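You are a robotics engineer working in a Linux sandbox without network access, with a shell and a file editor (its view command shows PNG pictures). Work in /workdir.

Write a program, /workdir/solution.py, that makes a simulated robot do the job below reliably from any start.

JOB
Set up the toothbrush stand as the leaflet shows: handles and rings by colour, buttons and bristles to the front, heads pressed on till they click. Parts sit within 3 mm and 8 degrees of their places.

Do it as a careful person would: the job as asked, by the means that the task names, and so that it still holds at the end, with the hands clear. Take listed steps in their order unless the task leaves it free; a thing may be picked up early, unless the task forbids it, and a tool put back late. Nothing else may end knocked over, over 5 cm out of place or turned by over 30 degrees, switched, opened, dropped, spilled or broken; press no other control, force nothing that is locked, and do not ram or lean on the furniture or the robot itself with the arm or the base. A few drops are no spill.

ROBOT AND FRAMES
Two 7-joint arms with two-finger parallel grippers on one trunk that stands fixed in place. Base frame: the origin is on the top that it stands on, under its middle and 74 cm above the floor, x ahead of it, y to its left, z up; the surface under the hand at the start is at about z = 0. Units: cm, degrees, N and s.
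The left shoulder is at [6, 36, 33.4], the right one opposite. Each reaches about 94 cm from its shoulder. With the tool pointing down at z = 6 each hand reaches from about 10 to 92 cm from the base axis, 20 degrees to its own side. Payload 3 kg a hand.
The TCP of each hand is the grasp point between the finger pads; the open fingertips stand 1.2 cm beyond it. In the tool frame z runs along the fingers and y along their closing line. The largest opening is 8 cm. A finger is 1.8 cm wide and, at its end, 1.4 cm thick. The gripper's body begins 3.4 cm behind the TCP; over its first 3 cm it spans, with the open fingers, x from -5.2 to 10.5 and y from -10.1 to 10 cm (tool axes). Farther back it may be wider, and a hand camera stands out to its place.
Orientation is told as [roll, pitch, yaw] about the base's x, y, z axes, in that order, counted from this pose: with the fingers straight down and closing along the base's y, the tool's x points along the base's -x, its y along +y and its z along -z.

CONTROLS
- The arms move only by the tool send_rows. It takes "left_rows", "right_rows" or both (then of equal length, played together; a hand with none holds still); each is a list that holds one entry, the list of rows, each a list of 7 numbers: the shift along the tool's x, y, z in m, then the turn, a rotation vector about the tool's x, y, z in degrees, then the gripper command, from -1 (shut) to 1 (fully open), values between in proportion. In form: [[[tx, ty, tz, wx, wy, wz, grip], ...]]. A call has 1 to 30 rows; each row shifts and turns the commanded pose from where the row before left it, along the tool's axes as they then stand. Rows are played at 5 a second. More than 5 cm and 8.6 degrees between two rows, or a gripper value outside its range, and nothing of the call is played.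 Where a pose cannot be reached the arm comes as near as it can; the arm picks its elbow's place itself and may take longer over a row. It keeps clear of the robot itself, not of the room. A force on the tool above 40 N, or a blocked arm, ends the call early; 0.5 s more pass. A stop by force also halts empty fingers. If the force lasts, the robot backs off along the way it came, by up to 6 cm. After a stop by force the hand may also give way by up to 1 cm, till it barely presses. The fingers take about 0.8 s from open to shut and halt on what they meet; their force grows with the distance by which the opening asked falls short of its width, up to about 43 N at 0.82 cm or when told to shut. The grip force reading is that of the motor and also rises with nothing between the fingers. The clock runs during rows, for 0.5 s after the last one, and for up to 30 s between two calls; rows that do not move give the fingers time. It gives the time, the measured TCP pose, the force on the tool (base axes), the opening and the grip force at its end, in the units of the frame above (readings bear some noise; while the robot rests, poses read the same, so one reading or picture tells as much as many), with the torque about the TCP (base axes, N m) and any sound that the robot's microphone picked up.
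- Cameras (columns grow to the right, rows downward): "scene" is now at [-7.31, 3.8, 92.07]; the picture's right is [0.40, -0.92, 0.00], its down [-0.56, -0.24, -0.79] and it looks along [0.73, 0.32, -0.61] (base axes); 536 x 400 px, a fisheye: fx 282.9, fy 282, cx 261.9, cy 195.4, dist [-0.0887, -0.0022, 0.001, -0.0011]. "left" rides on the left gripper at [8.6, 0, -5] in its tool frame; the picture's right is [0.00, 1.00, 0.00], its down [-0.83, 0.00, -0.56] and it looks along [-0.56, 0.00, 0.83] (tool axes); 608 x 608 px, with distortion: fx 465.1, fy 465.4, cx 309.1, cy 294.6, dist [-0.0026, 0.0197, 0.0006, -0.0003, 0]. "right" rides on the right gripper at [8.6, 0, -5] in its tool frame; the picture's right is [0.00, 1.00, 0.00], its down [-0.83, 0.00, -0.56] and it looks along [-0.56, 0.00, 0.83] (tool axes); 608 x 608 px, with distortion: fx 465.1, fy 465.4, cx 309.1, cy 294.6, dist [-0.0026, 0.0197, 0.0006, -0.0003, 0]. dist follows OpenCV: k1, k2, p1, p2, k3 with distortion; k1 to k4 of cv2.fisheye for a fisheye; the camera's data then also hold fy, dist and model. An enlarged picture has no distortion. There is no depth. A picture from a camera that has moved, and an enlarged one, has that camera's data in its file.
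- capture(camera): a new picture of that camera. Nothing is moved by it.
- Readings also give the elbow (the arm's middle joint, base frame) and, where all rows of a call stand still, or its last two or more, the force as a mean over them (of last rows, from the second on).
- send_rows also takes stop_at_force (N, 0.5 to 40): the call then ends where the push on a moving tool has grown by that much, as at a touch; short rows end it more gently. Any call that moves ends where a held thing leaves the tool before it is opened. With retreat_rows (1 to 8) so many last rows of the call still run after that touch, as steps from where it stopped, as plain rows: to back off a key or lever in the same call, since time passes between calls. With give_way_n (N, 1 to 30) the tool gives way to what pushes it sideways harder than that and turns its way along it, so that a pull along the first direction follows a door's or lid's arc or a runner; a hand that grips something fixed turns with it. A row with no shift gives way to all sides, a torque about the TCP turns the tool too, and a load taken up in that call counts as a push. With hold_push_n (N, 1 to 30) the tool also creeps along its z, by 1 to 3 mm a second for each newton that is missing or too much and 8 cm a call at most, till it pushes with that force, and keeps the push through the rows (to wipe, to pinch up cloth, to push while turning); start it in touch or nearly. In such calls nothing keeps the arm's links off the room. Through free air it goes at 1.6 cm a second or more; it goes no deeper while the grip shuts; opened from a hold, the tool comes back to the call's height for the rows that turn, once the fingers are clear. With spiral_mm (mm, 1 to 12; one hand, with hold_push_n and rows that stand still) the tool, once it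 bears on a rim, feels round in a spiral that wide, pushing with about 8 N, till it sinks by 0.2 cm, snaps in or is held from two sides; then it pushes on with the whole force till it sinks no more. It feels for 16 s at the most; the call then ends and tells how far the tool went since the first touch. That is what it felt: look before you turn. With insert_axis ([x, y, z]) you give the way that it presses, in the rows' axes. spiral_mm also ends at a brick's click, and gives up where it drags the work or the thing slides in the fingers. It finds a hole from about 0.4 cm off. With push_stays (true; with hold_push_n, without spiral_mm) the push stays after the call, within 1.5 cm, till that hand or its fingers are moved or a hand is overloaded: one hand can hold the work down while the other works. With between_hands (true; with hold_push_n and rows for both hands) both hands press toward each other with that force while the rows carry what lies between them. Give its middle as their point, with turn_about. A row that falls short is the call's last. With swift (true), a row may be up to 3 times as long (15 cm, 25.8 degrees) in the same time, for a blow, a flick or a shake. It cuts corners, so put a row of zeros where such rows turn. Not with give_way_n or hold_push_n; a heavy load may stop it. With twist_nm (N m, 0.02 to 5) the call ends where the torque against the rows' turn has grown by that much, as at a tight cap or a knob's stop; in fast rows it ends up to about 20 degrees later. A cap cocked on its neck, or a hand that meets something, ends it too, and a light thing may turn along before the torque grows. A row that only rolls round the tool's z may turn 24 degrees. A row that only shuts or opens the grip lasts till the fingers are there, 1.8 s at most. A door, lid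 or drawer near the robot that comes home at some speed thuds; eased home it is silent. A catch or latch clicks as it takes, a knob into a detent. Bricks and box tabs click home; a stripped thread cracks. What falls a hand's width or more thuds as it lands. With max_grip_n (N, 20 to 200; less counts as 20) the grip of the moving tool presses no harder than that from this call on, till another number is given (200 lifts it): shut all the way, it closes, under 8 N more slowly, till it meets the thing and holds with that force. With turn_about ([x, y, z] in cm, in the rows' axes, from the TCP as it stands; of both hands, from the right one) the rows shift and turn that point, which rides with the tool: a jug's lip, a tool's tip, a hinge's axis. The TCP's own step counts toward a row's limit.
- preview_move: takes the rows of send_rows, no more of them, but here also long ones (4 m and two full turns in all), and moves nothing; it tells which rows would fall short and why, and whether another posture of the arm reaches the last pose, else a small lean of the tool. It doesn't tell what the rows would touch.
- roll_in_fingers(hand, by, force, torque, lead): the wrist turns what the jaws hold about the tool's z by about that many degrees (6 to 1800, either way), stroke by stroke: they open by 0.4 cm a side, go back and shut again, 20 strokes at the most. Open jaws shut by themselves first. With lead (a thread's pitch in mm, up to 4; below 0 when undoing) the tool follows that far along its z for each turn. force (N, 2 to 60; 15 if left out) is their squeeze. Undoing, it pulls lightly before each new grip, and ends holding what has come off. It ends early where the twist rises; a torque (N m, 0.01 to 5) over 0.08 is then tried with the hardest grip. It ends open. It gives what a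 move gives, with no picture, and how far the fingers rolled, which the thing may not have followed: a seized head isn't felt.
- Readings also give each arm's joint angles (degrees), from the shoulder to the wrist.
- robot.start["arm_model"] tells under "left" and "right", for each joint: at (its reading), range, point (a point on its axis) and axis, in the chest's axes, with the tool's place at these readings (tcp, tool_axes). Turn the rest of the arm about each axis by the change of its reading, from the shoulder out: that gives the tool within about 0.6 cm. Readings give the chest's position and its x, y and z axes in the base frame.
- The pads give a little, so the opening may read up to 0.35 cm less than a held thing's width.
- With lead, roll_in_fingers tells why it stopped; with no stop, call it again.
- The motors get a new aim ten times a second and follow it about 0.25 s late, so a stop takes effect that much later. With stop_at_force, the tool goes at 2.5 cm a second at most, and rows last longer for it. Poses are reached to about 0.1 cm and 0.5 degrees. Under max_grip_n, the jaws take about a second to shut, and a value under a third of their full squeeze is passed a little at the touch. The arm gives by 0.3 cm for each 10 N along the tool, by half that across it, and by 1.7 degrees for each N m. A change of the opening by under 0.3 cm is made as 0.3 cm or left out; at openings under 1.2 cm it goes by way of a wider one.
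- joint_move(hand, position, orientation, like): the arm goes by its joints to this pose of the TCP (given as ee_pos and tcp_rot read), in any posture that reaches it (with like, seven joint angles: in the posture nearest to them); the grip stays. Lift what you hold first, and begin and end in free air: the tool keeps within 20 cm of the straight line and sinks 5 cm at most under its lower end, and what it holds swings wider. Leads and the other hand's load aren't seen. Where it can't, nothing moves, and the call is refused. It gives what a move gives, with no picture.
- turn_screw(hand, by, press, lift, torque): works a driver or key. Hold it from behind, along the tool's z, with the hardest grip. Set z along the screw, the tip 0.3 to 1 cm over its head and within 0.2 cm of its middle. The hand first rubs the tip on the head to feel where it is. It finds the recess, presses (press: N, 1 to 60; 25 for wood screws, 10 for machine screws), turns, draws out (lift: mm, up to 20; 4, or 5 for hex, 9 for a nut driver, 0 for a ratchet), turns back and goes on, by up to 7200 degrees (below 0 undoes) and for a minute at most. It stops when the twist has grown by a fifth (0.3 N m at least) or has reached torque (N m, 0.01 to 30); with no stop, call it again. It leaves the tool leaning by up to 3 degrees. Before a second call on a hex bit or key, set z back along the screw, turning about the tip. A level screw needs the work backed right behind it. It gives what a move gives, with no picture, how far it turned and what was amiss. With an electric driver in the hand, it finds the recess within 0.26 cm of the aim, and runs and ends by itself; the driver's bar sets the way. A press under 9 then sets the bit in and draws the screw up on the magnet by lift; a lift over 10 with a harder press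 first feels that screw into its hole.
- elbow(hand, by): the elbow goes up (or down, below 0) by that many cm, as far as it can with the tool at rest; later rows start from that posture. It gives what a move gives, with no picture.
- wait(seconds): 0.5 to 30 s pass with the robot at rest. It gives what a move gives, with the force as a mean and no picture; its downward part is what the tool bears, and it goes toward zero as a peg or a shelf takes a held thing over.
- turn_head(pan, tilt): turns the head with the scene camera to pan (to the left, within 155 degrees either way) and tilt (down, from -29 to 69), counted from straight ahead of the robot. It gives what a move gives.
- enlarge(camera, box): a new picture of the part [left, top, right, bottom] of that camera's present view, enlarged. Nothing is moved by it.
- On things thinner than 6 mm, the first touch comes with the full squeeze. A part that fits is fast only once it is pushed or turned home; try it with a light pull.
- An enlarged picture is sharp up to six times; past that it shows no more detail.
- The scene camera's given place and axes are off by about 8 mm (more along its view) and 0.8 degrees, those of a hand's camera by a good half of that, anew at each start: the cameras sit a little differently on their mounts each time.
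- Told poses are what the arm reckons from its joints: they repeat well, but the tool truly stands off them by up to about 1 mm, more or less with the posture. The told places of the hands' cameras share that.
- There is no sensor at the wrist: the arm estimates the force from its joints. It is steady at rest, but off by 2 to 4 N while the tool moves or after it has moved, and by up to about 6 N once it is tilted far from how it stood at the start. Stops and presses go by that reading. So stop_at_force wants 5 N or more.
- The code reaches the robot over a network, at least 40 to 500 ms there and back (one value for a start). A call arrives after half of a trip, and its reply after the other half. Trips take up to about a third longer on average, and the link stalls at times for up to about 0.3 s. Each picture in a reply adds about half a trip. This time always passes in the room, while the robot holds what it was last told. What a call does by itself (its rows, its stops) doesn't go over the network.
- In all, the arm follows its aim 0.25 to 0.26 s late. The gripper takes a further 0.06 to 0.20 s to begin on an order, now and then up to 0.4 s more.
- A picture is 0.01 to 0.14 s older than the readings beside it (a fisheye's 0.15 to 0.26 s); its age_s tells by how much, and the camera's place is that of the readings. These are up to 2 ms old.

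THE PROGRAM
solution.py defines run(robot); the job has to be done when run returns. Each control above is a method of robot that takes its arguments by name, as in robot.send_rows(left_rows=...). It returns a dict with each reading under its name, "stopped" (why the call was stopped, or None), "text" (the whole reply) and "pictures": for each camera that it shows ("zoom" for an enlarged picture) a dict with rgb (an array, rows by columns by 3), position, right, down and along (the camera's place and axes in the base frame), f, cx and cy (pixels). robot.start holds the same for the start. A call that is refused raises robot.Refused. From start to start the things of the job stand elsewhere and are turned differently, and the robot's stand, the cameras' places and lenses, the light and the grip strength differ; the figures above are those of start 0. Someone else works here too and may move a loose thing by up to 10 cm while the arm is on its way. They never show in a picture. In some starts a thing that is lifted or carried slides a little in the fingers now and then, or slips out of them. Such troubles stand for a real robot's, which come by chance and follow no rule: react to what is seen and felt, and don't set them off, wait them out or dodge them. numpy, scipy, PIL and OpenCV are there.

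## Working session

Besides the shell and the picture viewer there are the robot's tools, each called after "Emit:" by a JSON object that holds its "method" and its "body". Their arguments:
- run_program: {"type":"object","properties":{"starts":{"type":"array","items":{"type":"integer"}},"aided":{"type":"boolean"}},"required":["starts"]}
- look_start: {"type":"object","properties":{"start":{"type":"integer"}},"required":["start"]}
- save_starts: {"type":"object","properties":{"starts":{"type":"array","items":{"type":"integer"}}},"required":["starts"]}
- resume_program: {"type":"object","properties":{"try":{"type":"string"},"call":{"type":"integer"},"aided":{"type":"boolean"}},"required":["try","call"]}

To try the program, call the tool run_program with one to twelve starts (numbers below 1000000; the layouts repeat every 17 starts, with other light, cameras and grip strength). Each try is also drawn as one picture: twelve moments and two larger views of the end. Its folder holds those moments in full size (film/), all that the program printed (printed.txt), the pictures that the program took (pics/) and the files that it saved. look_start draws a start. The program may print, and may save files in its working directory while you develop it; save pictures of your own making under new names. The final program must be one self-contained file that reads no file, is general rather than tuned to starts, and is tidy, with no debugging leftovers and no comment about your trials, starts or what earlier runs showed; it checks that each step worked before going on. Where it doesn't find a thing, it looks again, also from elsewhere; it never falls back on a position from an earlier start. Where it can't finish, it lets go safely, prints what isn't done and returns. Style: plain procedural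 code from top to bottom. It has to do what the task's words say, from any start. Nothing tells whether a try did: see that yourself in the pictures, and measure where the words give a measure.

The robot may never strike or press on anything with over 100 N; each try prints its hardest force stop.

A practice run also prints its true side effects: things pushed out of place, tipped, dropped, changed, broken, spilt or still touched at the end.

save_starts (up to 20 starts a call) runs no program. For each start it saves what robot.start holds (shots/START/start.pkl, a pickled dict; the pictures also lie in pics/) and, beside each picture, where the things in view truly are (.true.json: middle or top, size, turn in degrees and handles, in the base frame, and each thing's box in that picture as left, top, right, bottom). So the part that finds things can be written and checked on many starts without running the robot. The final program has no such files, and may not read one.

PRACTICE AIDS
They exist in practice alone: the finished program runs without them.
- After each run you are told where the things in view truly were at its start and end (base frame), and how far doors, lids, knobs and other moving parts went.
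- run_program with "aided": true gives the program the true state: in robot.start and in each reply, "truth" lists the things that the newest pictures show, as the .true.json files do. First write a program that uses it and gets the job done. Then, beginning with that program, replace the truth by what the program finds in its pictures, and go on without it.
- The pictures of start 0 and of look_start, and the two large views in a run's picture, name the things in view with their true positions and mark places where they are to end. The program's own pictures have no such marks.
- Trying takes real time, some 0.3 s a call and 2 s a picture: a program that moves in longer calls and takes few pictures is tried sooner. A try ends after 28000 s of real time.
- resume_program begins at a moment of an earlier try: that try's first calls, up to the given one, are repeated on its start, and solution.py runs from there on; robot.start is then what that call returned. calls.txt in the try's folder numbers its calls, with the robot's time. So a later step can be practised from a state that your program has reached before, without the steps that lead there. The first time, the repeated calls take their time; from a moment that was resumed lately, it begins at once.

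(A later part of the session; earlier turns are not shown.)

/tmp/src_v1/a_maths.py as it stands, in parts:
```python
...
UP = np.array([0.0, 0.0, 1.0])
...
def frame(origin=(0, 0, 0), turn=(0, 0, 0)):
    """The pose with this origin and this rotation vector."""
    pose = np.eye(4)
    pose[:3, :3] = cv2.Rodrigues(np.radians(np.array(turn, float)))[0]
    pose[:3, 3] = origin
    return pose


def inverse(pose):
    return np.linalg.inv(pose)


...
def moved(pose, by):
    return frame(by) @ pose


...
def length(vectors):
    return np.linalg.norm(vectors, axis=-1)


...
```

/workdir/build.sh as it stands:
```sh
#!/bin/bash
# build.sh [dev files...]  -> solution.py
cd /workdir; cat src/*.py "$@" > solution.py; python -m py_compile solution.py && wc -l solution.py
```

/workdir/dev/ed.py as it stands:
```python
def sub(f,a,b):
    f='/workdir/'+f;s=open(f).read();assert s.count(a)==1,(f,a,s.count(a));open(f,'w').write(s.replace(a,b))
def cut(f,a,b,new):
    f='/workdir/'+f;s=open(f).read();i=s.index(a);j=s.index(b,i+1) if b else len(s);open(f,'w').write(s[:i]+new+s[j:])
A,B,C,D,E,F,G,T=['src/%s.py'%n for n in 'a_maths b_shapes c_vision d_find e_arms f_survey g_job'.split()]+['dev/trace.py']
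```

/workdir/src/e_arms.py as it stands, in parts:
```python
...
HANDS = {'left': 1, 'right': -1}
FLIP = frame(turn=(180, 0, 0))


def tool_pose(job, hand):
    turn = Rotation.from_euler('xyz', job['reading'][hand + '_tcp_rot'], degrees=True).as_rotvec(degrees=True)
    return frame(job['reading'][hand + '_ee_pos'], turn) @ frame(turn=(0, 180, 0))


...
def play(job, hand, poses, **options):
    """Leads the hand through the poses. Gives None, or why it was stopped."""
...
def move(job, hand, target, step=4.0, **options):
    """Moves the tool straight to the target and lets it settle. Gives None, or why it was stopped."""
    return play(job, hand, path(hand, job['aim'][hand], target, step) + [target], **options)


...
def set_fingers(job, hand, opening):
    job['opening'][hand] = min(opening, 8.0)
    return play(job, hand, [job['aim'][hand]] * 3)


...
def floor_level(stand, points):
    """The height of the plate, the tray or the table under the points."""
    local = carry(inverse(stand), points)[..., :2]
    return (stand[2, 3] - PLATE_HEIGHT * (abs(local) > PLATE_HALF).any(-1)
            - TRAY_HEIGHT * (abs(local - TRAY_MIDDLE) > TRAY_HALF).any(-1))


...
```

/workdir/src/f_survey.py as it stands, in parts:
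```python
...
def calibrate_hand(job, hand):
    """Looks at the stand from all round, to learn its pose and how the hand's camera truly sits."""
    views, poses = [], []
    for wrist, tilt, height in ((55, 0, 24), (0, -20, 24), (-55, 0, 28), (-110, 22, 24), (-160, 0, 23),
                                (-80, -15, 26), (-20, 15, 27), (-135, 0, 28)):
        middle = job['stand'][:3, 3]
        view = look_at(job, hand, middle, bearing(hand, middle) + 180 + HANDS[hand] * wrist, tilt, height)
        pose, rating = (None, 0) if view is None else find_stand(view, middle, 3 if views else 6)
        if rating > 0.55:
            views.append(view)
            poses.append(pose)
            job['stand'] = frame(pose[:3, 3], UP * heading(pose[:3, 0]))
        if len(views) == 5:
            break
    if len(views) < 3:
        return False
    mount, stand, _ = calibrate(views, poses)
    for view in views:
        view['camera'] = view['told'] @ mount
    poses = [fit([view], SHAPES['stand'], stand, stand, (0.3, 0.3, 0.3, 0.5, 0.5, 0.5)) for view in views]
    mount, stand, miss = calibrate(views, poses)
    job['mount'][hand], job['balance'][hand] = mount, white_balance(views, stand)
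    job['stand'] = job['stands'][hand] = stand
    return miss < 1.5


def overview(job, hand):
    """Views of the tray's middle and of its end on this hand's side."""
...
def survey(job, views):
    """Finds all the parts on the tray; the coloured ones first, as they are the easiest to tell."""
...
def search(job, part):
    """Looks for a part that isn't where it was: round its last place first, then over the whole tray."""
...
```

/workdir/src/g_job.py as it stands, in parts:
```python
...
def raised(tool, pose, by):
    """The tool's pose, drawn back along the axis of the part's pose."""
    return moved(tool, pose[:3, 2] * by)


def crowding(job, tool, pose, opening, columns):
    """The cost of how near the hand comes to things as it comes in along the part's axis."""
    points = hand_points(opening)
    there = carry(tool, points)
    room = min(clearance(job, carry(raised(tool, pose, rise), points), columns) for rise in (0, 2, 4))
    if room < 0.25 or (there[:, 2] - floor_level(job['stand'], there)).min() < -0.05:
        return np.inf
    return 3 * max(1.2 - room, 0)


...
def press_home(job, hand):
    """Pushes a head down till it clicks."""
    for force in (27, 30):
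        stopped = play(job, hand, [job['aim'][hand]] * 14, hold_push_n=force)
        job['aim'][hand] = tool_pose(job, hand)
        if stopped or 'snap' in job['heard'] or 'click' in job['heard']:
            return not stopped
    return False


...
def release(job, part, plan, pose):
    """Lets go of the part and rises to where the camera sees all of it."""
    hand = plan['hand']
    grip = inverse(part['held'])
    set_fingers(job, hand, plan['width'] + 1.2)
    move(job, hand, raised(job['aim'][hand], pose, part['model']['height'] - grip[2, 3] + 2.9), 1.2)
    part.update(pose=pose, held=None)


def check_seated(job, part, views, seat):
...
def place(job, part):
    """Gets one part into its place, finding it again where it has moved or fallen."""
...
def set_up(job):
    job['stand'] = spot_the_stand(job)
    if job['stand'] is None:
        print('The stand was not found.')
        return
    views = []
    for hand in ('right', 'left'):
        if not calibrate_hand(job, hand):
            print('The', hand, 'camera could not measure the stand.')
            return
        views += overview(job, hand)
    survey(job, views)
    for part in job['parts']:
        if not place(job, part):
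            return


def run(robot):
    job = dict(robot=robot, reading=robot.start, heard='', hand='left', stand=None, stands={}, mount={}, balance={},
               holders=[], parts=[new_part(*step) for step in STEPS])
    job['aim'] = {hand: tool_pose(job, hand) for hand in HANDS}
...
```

View /workdir/start0/pics/000_scene.png

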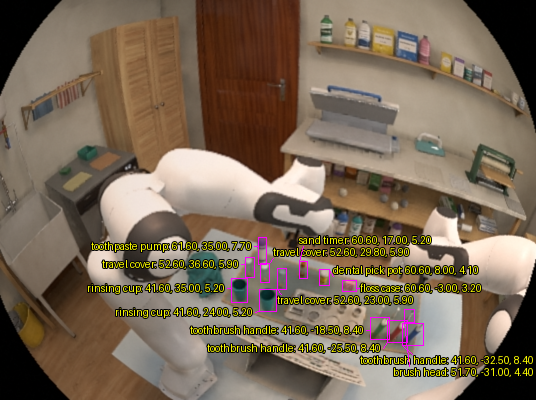

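View /workdir/runs/015_start0/film.png

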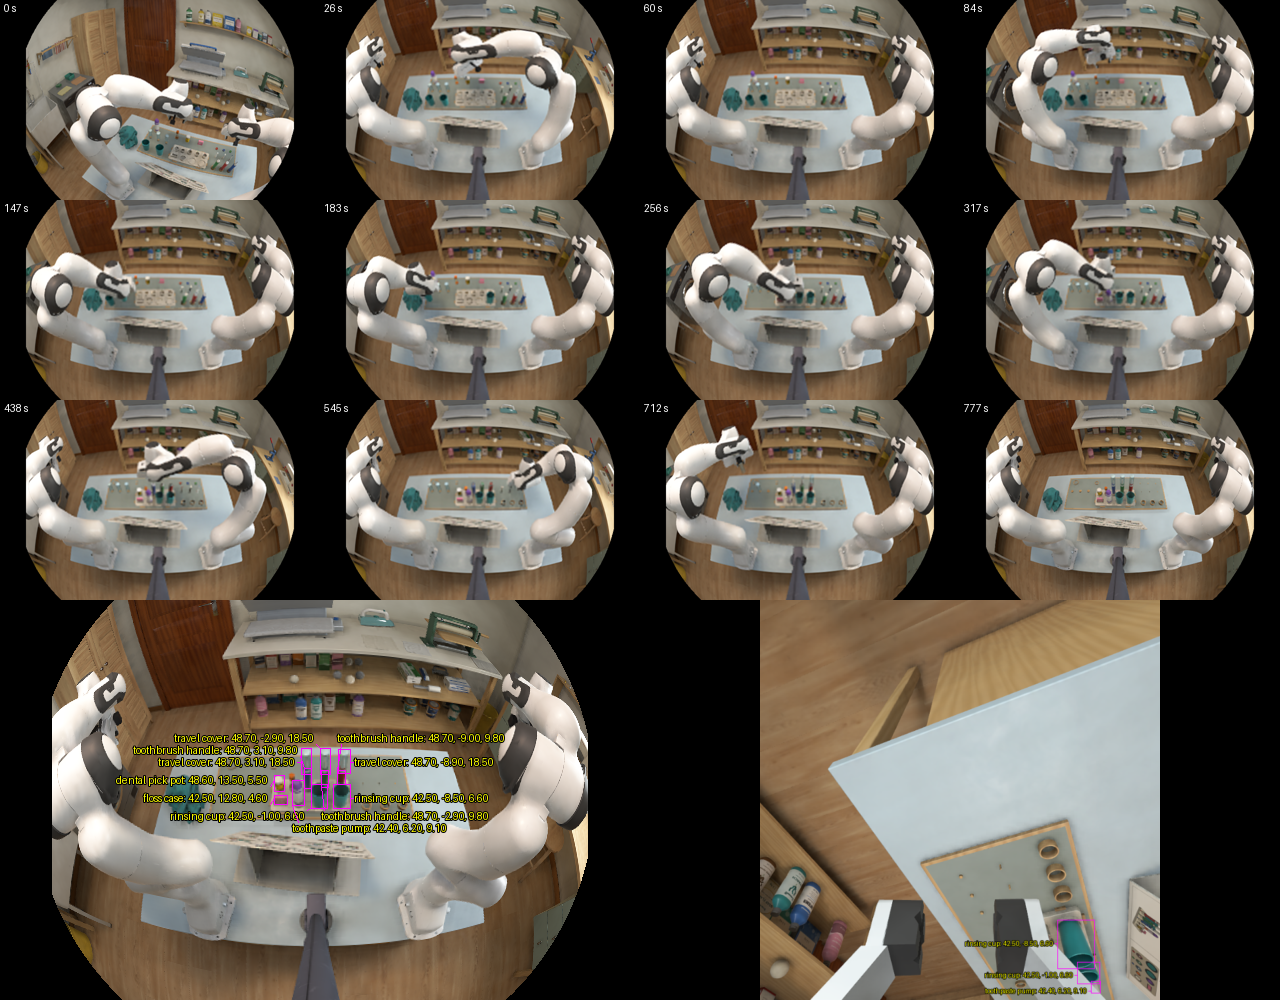

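```bash
cd /workdir && cat runs/015_start0/log.txt | cut -c1-190 | sed -n '1,12p;95,200p'
```

```text
  10.7 scene [45.72, 1.2, 2.3] y0.2 l0.0
  43.9 cal [ 0.14 -0.48 -0.74] [0.35 0.19 0.11] [46.13, 2.03, 2.13] y0.3 l0.0 0.21
  43.9 cal [ 0.14 -0.48 -0.74] [0.35 0.19 0.11] [46.13, 2.03, 2.13] y0.3 l0.0 0.21
  89.5 cal [-0.24  0.34  0.08] [-0.06  0.03  0.17] [46.04, 2.02, 2.29] y0.0 l0.0 0.12
  89.5 cal [-0.24  0.34  0.08] [-0.05  0.03  0.17] [46.04, 2.02, 2.29] y0.0 l0.0 0.12
 100.7 survey 33s first cup [41.47, 23.98, 0.85] y0.0 l0.2; second cup [41.49, 35.04, 0.88] y0.0 l0.1; floss [60.53, -2.98, 0.81] y-0.1 l0.1; pump [61.54, 35.02, 0.83] y0.0 l0.0; pot [60.55,
 100.7 == first cup
 100.7   plan ('left', 'side', 0, 'tilt', 0, 'z', 7.0, 'turn', -30) 5.0s
 137.1   look#17 [41.5, 24.03, 0.91] y0.0 l0.1 0.74 | T [0.1, -0.0, 0.0] y90.0 l0
 141.5     mv l [41.51, 24.02, 7.91] err [0.03, 0.02, -0.05] F [0.3, 0.3, 1.0] w 7.58 [12, 6, 6, 160, -4, 14, -159] ['stop_at_force']  
 141.5   pre#18 [0.0, -0.02, 0.01] 0.71
 145.4   pick True w 5.59
 413.4     mv r [41.59, -32.47, 12.53] err [0.12, 0.0, -0.03] F [-1.1, -1.1, 0.6] w 4.7 [-10, -6, 17, 164, 6, 22, -179] ['stop_at_force']  
 413.4   pre#50 [-0.05, 0.02, 0.01] 0.85
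 417.6   pick True w 2.63
 426.8   held#51 [-0.08, -0.05, -0.09] [-0.5, -0.2, -0.0] 0.74 w 2.63  | T [-0.0, -0.1, 0.2] y90.0 l1
 426.8   seat [48.75, 3.07, 2.13] y0.3 l0.0 
 431.6     mv r [48.83, 3.02, 13.84] err [-0.03, 0.04, 0.06] F [2.6, -1.9, 2.8] w 2.63 [8, 26, 35, 120, -22, 40, -123] ['stop_at_force']  
 435.3   front 0 -> [48.67, 3.07, 2.13] y0.4 l0.0
 435.3   check#52 True [-0.08, 0.0, 0.0] yaw 0.0 lean 0.0 0.68 | T [0.0, -0.1, 0.2] y90.0 l0
 435.3 == red ring
 435.3   plan ('right', 'side', 0, 'tilt', 0, 'z', 1.35, 'turn', 0) 0.6s
 443.4   look#53 [60.18, -17.93, 0.78] y0.0 l0.1 0.78 | T [-0.1, -0.1, 0.1] y90.0 l0
 446.9     mv r [60.18, -17.93, 2.13] err [0.02, 0.1, 0.01] F [0.8, -2.6, 4.5] w 3.92 [-5, 38, 21, 119, -29, 28, -142] ['stop_at_force']  
 446.9   pre#54 [0.03, -0.01, 0.02] 0.76
 451.0   pick True w 1.92
 455.3   held#55 [0.01, -0.03, -0.03] [0.1, -0.2, -0.0] 0.70 w 1.92  | T [-0.2, -0.0, 0.1] y90.0 l0
 455.3   seat [48.74, -8.89, 14.52] y0.0 l0.1 0.74 hy 0.4
 460.3     mv r [48.73, -8.92, 15.79] err [0.05, 0.03, 0.15] F [0.9, -3.0, 4.9] w 1.92 [-8, 12, 39, 136, -13, 36, -139] ['stop_at_force']  
 463.6   check#56 True [0.08, 0.04, 0.06] yaw -0.0 lean 0.2 0.71 | T [-0.1, -0.0, 0.1] y90.0 l0
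 463.6 == green ring
 463.6   plan ('right', 'side', 0, 'tilt', 0, 'z', 1.35, 'turn', 0) 0.6s
 473.0   look#57 [60.18, -30.95, 0.77] y0.0 l0.1 0.76 | T [-0.1, -0.0, 0.1] y90.0 l0
 476.6     mv r [60.18, -30.95, 2.12] err [0.01, -0.08, 0.03] F [0.1, -1.7, 0.6] w 4.03 [-15, 34, 18, 125, -25, 24, -157] ['stop_at_force']  
 476.6   pre#58 [0.03, -0.0, 0.03] 0.74
 480.7   pick True w 1.92
 486.0   held#59 [0.03, -0.01, -0.03] [0.0, -0.2, -0.0] 0.66 w 1.92  | T [-0.1, -0.0, 0.1] y90.0 l0
 486.0   seat [48.67, -2.9, 14.54] y0.0 l0.0 0.72 hy 1.3
 491.2     mv r [48.64, -2.91, 15.81] err [0.13, -0.08, 0.14] F [1.1, -1.0, 3.5] w 1.92 [-1, 17, 38, 129, -17, 38, -130] ['stop_at_force'] stopped in row 12 (right hand): the force on the to
 494.5   check#60 True [0.1, -0.02, 0.06] yaw 0.0 lean 0.2 0.64 | T [-0.1, 0.0, 0.1] y91.0 l0
 494.5 == blue ring
 494.5   plan ('right', 'side', 0, 'tilt', 0, 'z', 1.35, 'turn', 0) 0.6s
 502.6   look#61 [60.18, -24.44, 0.77] y0.0 l0.1 0.77 | T [-0.1, -0.1, 0.1] y90.0 l0
 506.1     mv r [60.18, -24.44, 2.12] err [0.05, 0.04, 0.01] F [0.5, -0.8, 2.1] w 4.03 [-10, 36, 20, 123, -28, 25, -149] ['stop_at_force']  
 506.1   pre#62 [0.03, 0.01, 0.02] 0.76
 510.2   pick True w 1.92
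 516.7   held#63 [0.04, -0.01, -0.02] [0.1, -0.3, -0.0] 0.71 w 1.92  | T [-0.1, -0.0, 0.1] y90.0 l0
 516.7   seat [48.67, 3.07, 14.53] y0.0 l0.1 0.65 hy 0.4
 521.7     mv r [48.63, 3.06, 15.81] err [0.05, -0.08, 0.11] F [-0.4, -2.8, 4.0] w 1.92 [5, 23, 38, 121, -22, 42, -123] ['stop_at_force']  
 524.6   check#64 True [0.12, 0.02, 0.05] yaw 0.0 lean 0.2 0.68 | T [-0.1, 0.0, 0.1] y92.0 l0
 524.6 == red head
 524.6   plan ('right', 'side', 0, 'tilt', 0, 'z', 3.9, 'turn', 0) 2.2s
 534.5   look#65 [51.66, -30.98, 0.72] y-0.5 l0.1 0.65 | T [-0.1, -0.0, 0.2] y90.0 l0
 534.5   front 0.0 -> [51.66, -30.98, 0.72] y1.1 l0.1
 540.6     mv r [51.65, -30.98, 4.62] err [-0.06, 0.01, 0.05] F [0.9, -0.5, 0.6] w 3.26 [-15, 22, 18, 143, -24, 17, -158] ['stop_at_force']  
 540.6   pre#66 [-0.0, 0.04, 0.01] 0.69
 544.5   pick True w 1.11
 550.4   held#67 [0.08, -0.02, 0.06] [-0.4, 0.2, -0.0] 0.50 w 1.11  | T [-0.1, -0.0, 0.2] y88.0 l1
 550.4   seat [48.77, -8.91, 15.32] y0.0 l0.1 0.78 hy 0.4
 554.7     mv r [48.7, -8.93, 19.23] err [0.06, 0.01, 0.95] F [0.3, -1.4, -1.5] w 1.11 [-8, 5, 41, 135, -5, 41, -144] ['stop_at_force'] stopped in row 8 (right hand): the force on the tool c
 558.2     mv r [48.76, -8.92, 20.18] err [0.18, 0.15, -0.94] F [-0.7, -1.8, 27.7] w 1.11 [-8, 7, 40, 135, -7, 40, -142] ['hold_push_n']  snap
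 562.2     mv r [48.95, -8.77, 25.08] err [-0.19, -0.11, -1.18] F [1.0, -0.8, -1.9] w 2.41 [-8, 0, 41, 133, 0, 47, -148] []  
 562.2   front 0.0 -> [48.78, -8.97, 15.32] y-1.7 l0.2
 562.2   check#68 True [0.01, -0.06, 0.01] yaw 0.0 lean 0.2 0.66 | T [-0.1, -0.0, 0.2] y88.0 l0
 562.2 == green head
 562.2   plan ('right', 'side', 0, 'tilt', 0, 'z', 3.9, 'turn', 0) 2.2s
 566.8     mv r [48.95, -8.77, 25.08] err [-0.19, -0.11, -1.19] F [1.0, -0.9, -1.7] w 3.22 [-8, 0, 41, 133, 0, 47, -148] []  
 568.0     mv r [48.95, -8.77, 26.08] err [-0.22, -0.11, -1.18] F [0.1, -0.9, -1.5] w 3.22 [-8, -1, 41, 133, 1, 48, -148] []  
 569.8     mv r [51.68, -24.52, 26.08] err [-0.19, -0.2, -1.25] F [1.3, -0.5, -0.8] w 3.22 [-15, -8, 29, 140, 5, 48, -170] []  
 571.5     mv r [51.68, -24.52, 10.64] err [-0.35, -0.15, -1.24] F [1.3, -0.8, 0.2] w 3.22 [-13, 15, 24, 143, -14, 25, -156] []  
 572.6   look#69 [51.66, -24.47, 0.71] y-0.3 l0.1 0.61 | T [-3.0, 15.5, 14.8] y88.0 l0 <<<
 572.6   front 0.0 -> [51.66, -24.47, 0.71] y1.0 l0.1
 577.6     mv r [51.66, -24.46, 4.61] err [0.01, 0.0, 0.02] F [0.0, -1.7, 1.3] w 3.22 [-8, 23, 19, 141, -23, 19, -150] ['stop_at_force']  
 577.6   pre#70 [-0.01, -0.01, 0.02] 0.69
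 582.0   pick True w 1.15
 588.4   held#71 [0.01, -0.05, 0.0] [-1.0, 0.0, -0.0] 0.49 w 1.15  | T [-0.1, -6.1, -3.7] y88.0 l0 <<<
 588.4   seat [48.71, -2.9, 15.33] y0.0 l0.2 0.65 hy 1.3
 592.6     mv r [48.71, -2.94, 19.18] err [0.12, 0.0, 1.16] F [0.9, -1.6, -0.7] w 1.15 [-6, 12, 44, 128, -11, 43, -135] ['stop_at_force'] stopped in row 8 (right hand): the force on the tool
 596.1     mv r [48.83, -2.94, 20.34] err [0.13, 0.2, -1.15] F [-2.1, -3.9, 27.1] w 1.11 [-5, 14, 43, 128, -13, 42, -134] ['hold_push_n']  snap
 600.0     mv r [48.98, -2.74, 25.09] err [-0.16, -0.2, -1.17] F [0.5, -1.1, -1.8] w 2.44 [-8, 8, 46, 127, -6, 48, -138] []  
 600.0   front 0.0 -> [48.75, -2.87, 15.35] y0.3 l0.6
 600.0   check#72 True [0.04, 0.02, 0.02] yaw 0.0 lean 0.6 0.62 | T [-0.1, -6.1, 0.2] y88.0 l0 <<<
 600.0 == blue head
 600.0   plan ('right', 'side', -30, 'tilt', 0, 'z', 3.9, 'turn', 0) 2.3s
 604.8     mv r [48.98, -2.74, 25.09] err [-0.17, -0.2, -1.18] F [0.6, -1.1, -1.6] w 3.22 [-7, 8, 46, 127, -6, 48, -138] []  
 606.0     mv r [48.98, -2.74, 26.09] err [-0.17, -0.21, -1.19] F [-1.5, -1.3, -1.8] w 3.22 [-8, 6, 46, 126, -4, 49, -139] []  
 607.7     mv r [51.62, -18.0, 26.09] err [-0.24, -0.27, -1.19] F [0.8, -0.3, 1.2] w 3.22 [-15, -5, 37, 136, 4, 48, -134] []  
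 609.5     mv r [51.62, -18.0, 10.61] err [-0.34, -0.2, -1.2] F [-0.6, -1.8, -0.3] w 3.22 [-11, 18, 30, 139, -20, 27, -116] []  
 610.6   look#73 [51.64, -17.98, 0.71] y2.9 l0.1 0.62 | T [-3.0, 9.0, 14.8] y88.0 l0 <<<
 610.6   front 0.0 -> [51.63, -17.97, 0.72] y0.3 l0.2
 615.6     mv r [51.63, -17.96, 4.62] err [-0.0, 0.01, -0.02] F [1.2, -1.3, 1.0] w 3.22 [-5, 26, 23, 136, -28, 22, -109] ['stop_at_force']  
 615.6   pre#74 [0.01, 0.02, 0.01] 0.71
 619.7   pick True w 1.15
 626.1   held#75 [0.02, 0.0, 0.02] [-0.3, 0.1, -0.0] 0.53 w 1.15  | T [0.1, -12.0, -3.8] y88.0 l0 <<<
 626.1   seat [48.68, 3.09, 15.33] y0.0 l0.1 0.52 hy 0.4
 630.7     mv r [48.66, 3.1, 19.2] err [0.03, 0.02, 0.6] F [0.5, 0.1, 0.2] w 1.15 [0, 20, 44, 120, -18, 47, -95] ['stop_at_force'] stopped in row 10 (right hand): the force on the tool chang
 634.2     mv r [48.69, 3.12, 19.8] err [0.24, 0.24, -0.59] F [-1.0, -3.2, 27.7] w 1.15 [1, 21, 43, 119, -20, 46, -94] ['hold_push_n']  snap
 638.2     mv r [48.94, 3.36, 25.09] err [-0.21, -0.18, -1.29] F [0.5, -2.3, -0.8] w 2.44 [-2, 16, 46, 118, -14, 51, -98] []  
 638.2   front 0.0 -> [48.7, 3.08, 15.32] y-0.2 l0.3
 638.2   check#76 True [0.02, -0.01, -0.01] yaw 0.0 lean 0.3 0.65 | T [-0.0, -12.1, 0.2] y88.0 l0 <<<
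 638.2 == red cover
 645.2     mv r [48.94, 3.36, 40.0] err [-0.15, -0.17, -1.24] F [1.7, -1.1, -0.7] w 2.44 [-5, 5, 49, 106, -4, 70, -105] []  
 650.5     mv r [46.0, -68.0, 40.0] err [-0.34, -0.12, -1.1] F [1.1, -1.4, -0.5] w 2.44 [-48, -9, 8, 120, 1, 69, -109] []  
 650.5   plan ('left', 'side', 30, 'tilt', 0, 'z', 8.4, 'turn', -30) 4.8s
 656.2     mv l [52.57, 23.03, 40.0] err [-0.31, -0.06, 0.05] F [-0.3, 1.4, -1.6] w 4.88 [14, -14, 1, 124, 0, 70, -135] []  
 658.3     mv l [52.57, 23.03, 13.65] err [-0.28, -0.1, 0.01] F [-1.1, 1.9, -0.9] w 4.88 [14, 9, 1, 141, 0, 30, -135] []  
 659.4   look#77 [52.52, 23.02, 0.76] y0.0 l0.4 0.61 | T [0.0, -0.0, 0.1] y90.0 l0
 664.0     mv l [52.57, 23.05, 9.16] err [0.01, 0.02, 0.09] F [1.2, 1.7, 0.1] w 4.88 [14, 16, 1, 140, -1, 24, -134] ['stop_at_force']  
 664.0   pre#78 [-0.03, -0.05, -0.02] 0.62
 668.1   pick True w 2.89
 674.1   held#79 [0.02, 0.02, 0.05] [-0.5, -0.3, 0.0] 0.40 w 2.89  | T [-0.0, -0.0, 0.1] y60.0 l0
 674.1   seat [48.63, -8.96, 13.49] y0.0 l0.0 0.68 hy 0.4
 682.6     mv l [48.6, -8.94, 21.89] err [0.02, 0.04, 0.16] F [-1.1, 0.0, 0.6] w 2.89 [30, 20, 18, 110, -8, 51, -128] ['stop_at_force']  
 685.8   check#80 True [-0.0, 0.05, -0.09] yaw -0.0 lean 0.6 0.59 | T [0.0, 0.0, 0.1] y60.0 l0
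 685.8 == green cover
 685.8   plan ('left', 'side', 30, 'tilt', 0, 'z', 8.4, 'turn', -75) 4.6s
 697.9     mv l [52.57, 36.63, 27.34] err [0.04, 0.05, 0.22] F [1.0, -1.4, -1.5] w 4.88 [2, -10, -3, 139, -1, 51, -150] []  
 699.6     mv l [52.57, 36.63, 13.67] err [0.06, 0.11, 0.24] F [-0.5, 0.0, -0.9] w 4.88 [2, 6, -3, 144, 0, 30, -151] []  
```

```bash
cd /workdir && cat > /tmp/e1.py <<'EOF'
exec(open('/workdir/dev/ed.py').read())
sub(G,"(there[:, 2] - floor_level(job['stand'], there)).min() < -0.05:","(there[:, 2] - floor_level(job['stand'], there)).min() < -0.3:")
sub(G,"""        stopped = play(job, hand, [job['aim'][hand]] * 14, hold_push_n=force)
        job['aim'][hand] = tool_pose(job, hand)
        if stopped or 'snap' in job['heard'] or 'click' in job['heard']:
            return not stopped
    return False
""","""        if play(job, hand, [job['aim'][hand]] * 14, hold_push_n=force):
            return False
        pressed = tool_pose(job, hand)
        job['aim'][hand] = moved(pressed, -ARM_GIVE * force * UP)
        move(job, hand, pressed, 0.4)
        if 'snap' in job['heard'] or 'click' in job['heard']:
            return True
    return False
""")
sub(E,"FLIP = frame(turn=(180, 0, 0))\n","FLIP = frame(turn=(180, 0, 0))\nARM_GIVE = 0.035  # cm for each N along the tool\n")
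sub(G,"""    set_fingers(job, hand, plan['width'] + 1.2)
    move(job, hand, raised(job['aim'][hand], pose, part['model']['height'] - grip[2, 3] + 2.9), 1.2)
""","""    set_fingers(job, hand, plan['width'] + 1.2)
    if length((inverse(job['aim'][hand]) @ tool_pose(job, hand))[:3, 3]) > 0.2:
        job['aim'][hand] = tool_pose(job, hand)
    move(job, hand, raised(job['aim'][hand], pose, part['model']['height'] - grip[2, 3] + 2.9), 1.2)
""")
sub(G,"""        views += overview(job, hand)
    survey(job, views)
    for part in job['parts']:
        if not place(job, part):
            return
""","""        views += overview(job, hand)
    job['stand'][:3, 3] = np.mean([stand[:3, 3] for stand in job['stands'].values()], axis=0)
    survey(job, views)
    for part in job['parts']:
        if part['pose'] is None:
            search(job, part)
    for part in job['parts']:
        if not place(job, part):
            return
""")
sub(F,"    job['stand'] = job['stands'][hand] = stand\n","    job['stand'], job['stands'][hand] = stand.copy(), stand\n")
EOF
python /tmp/e1.py && ./build.sh dev/trace.py
```

```text
1427 solution.py
```

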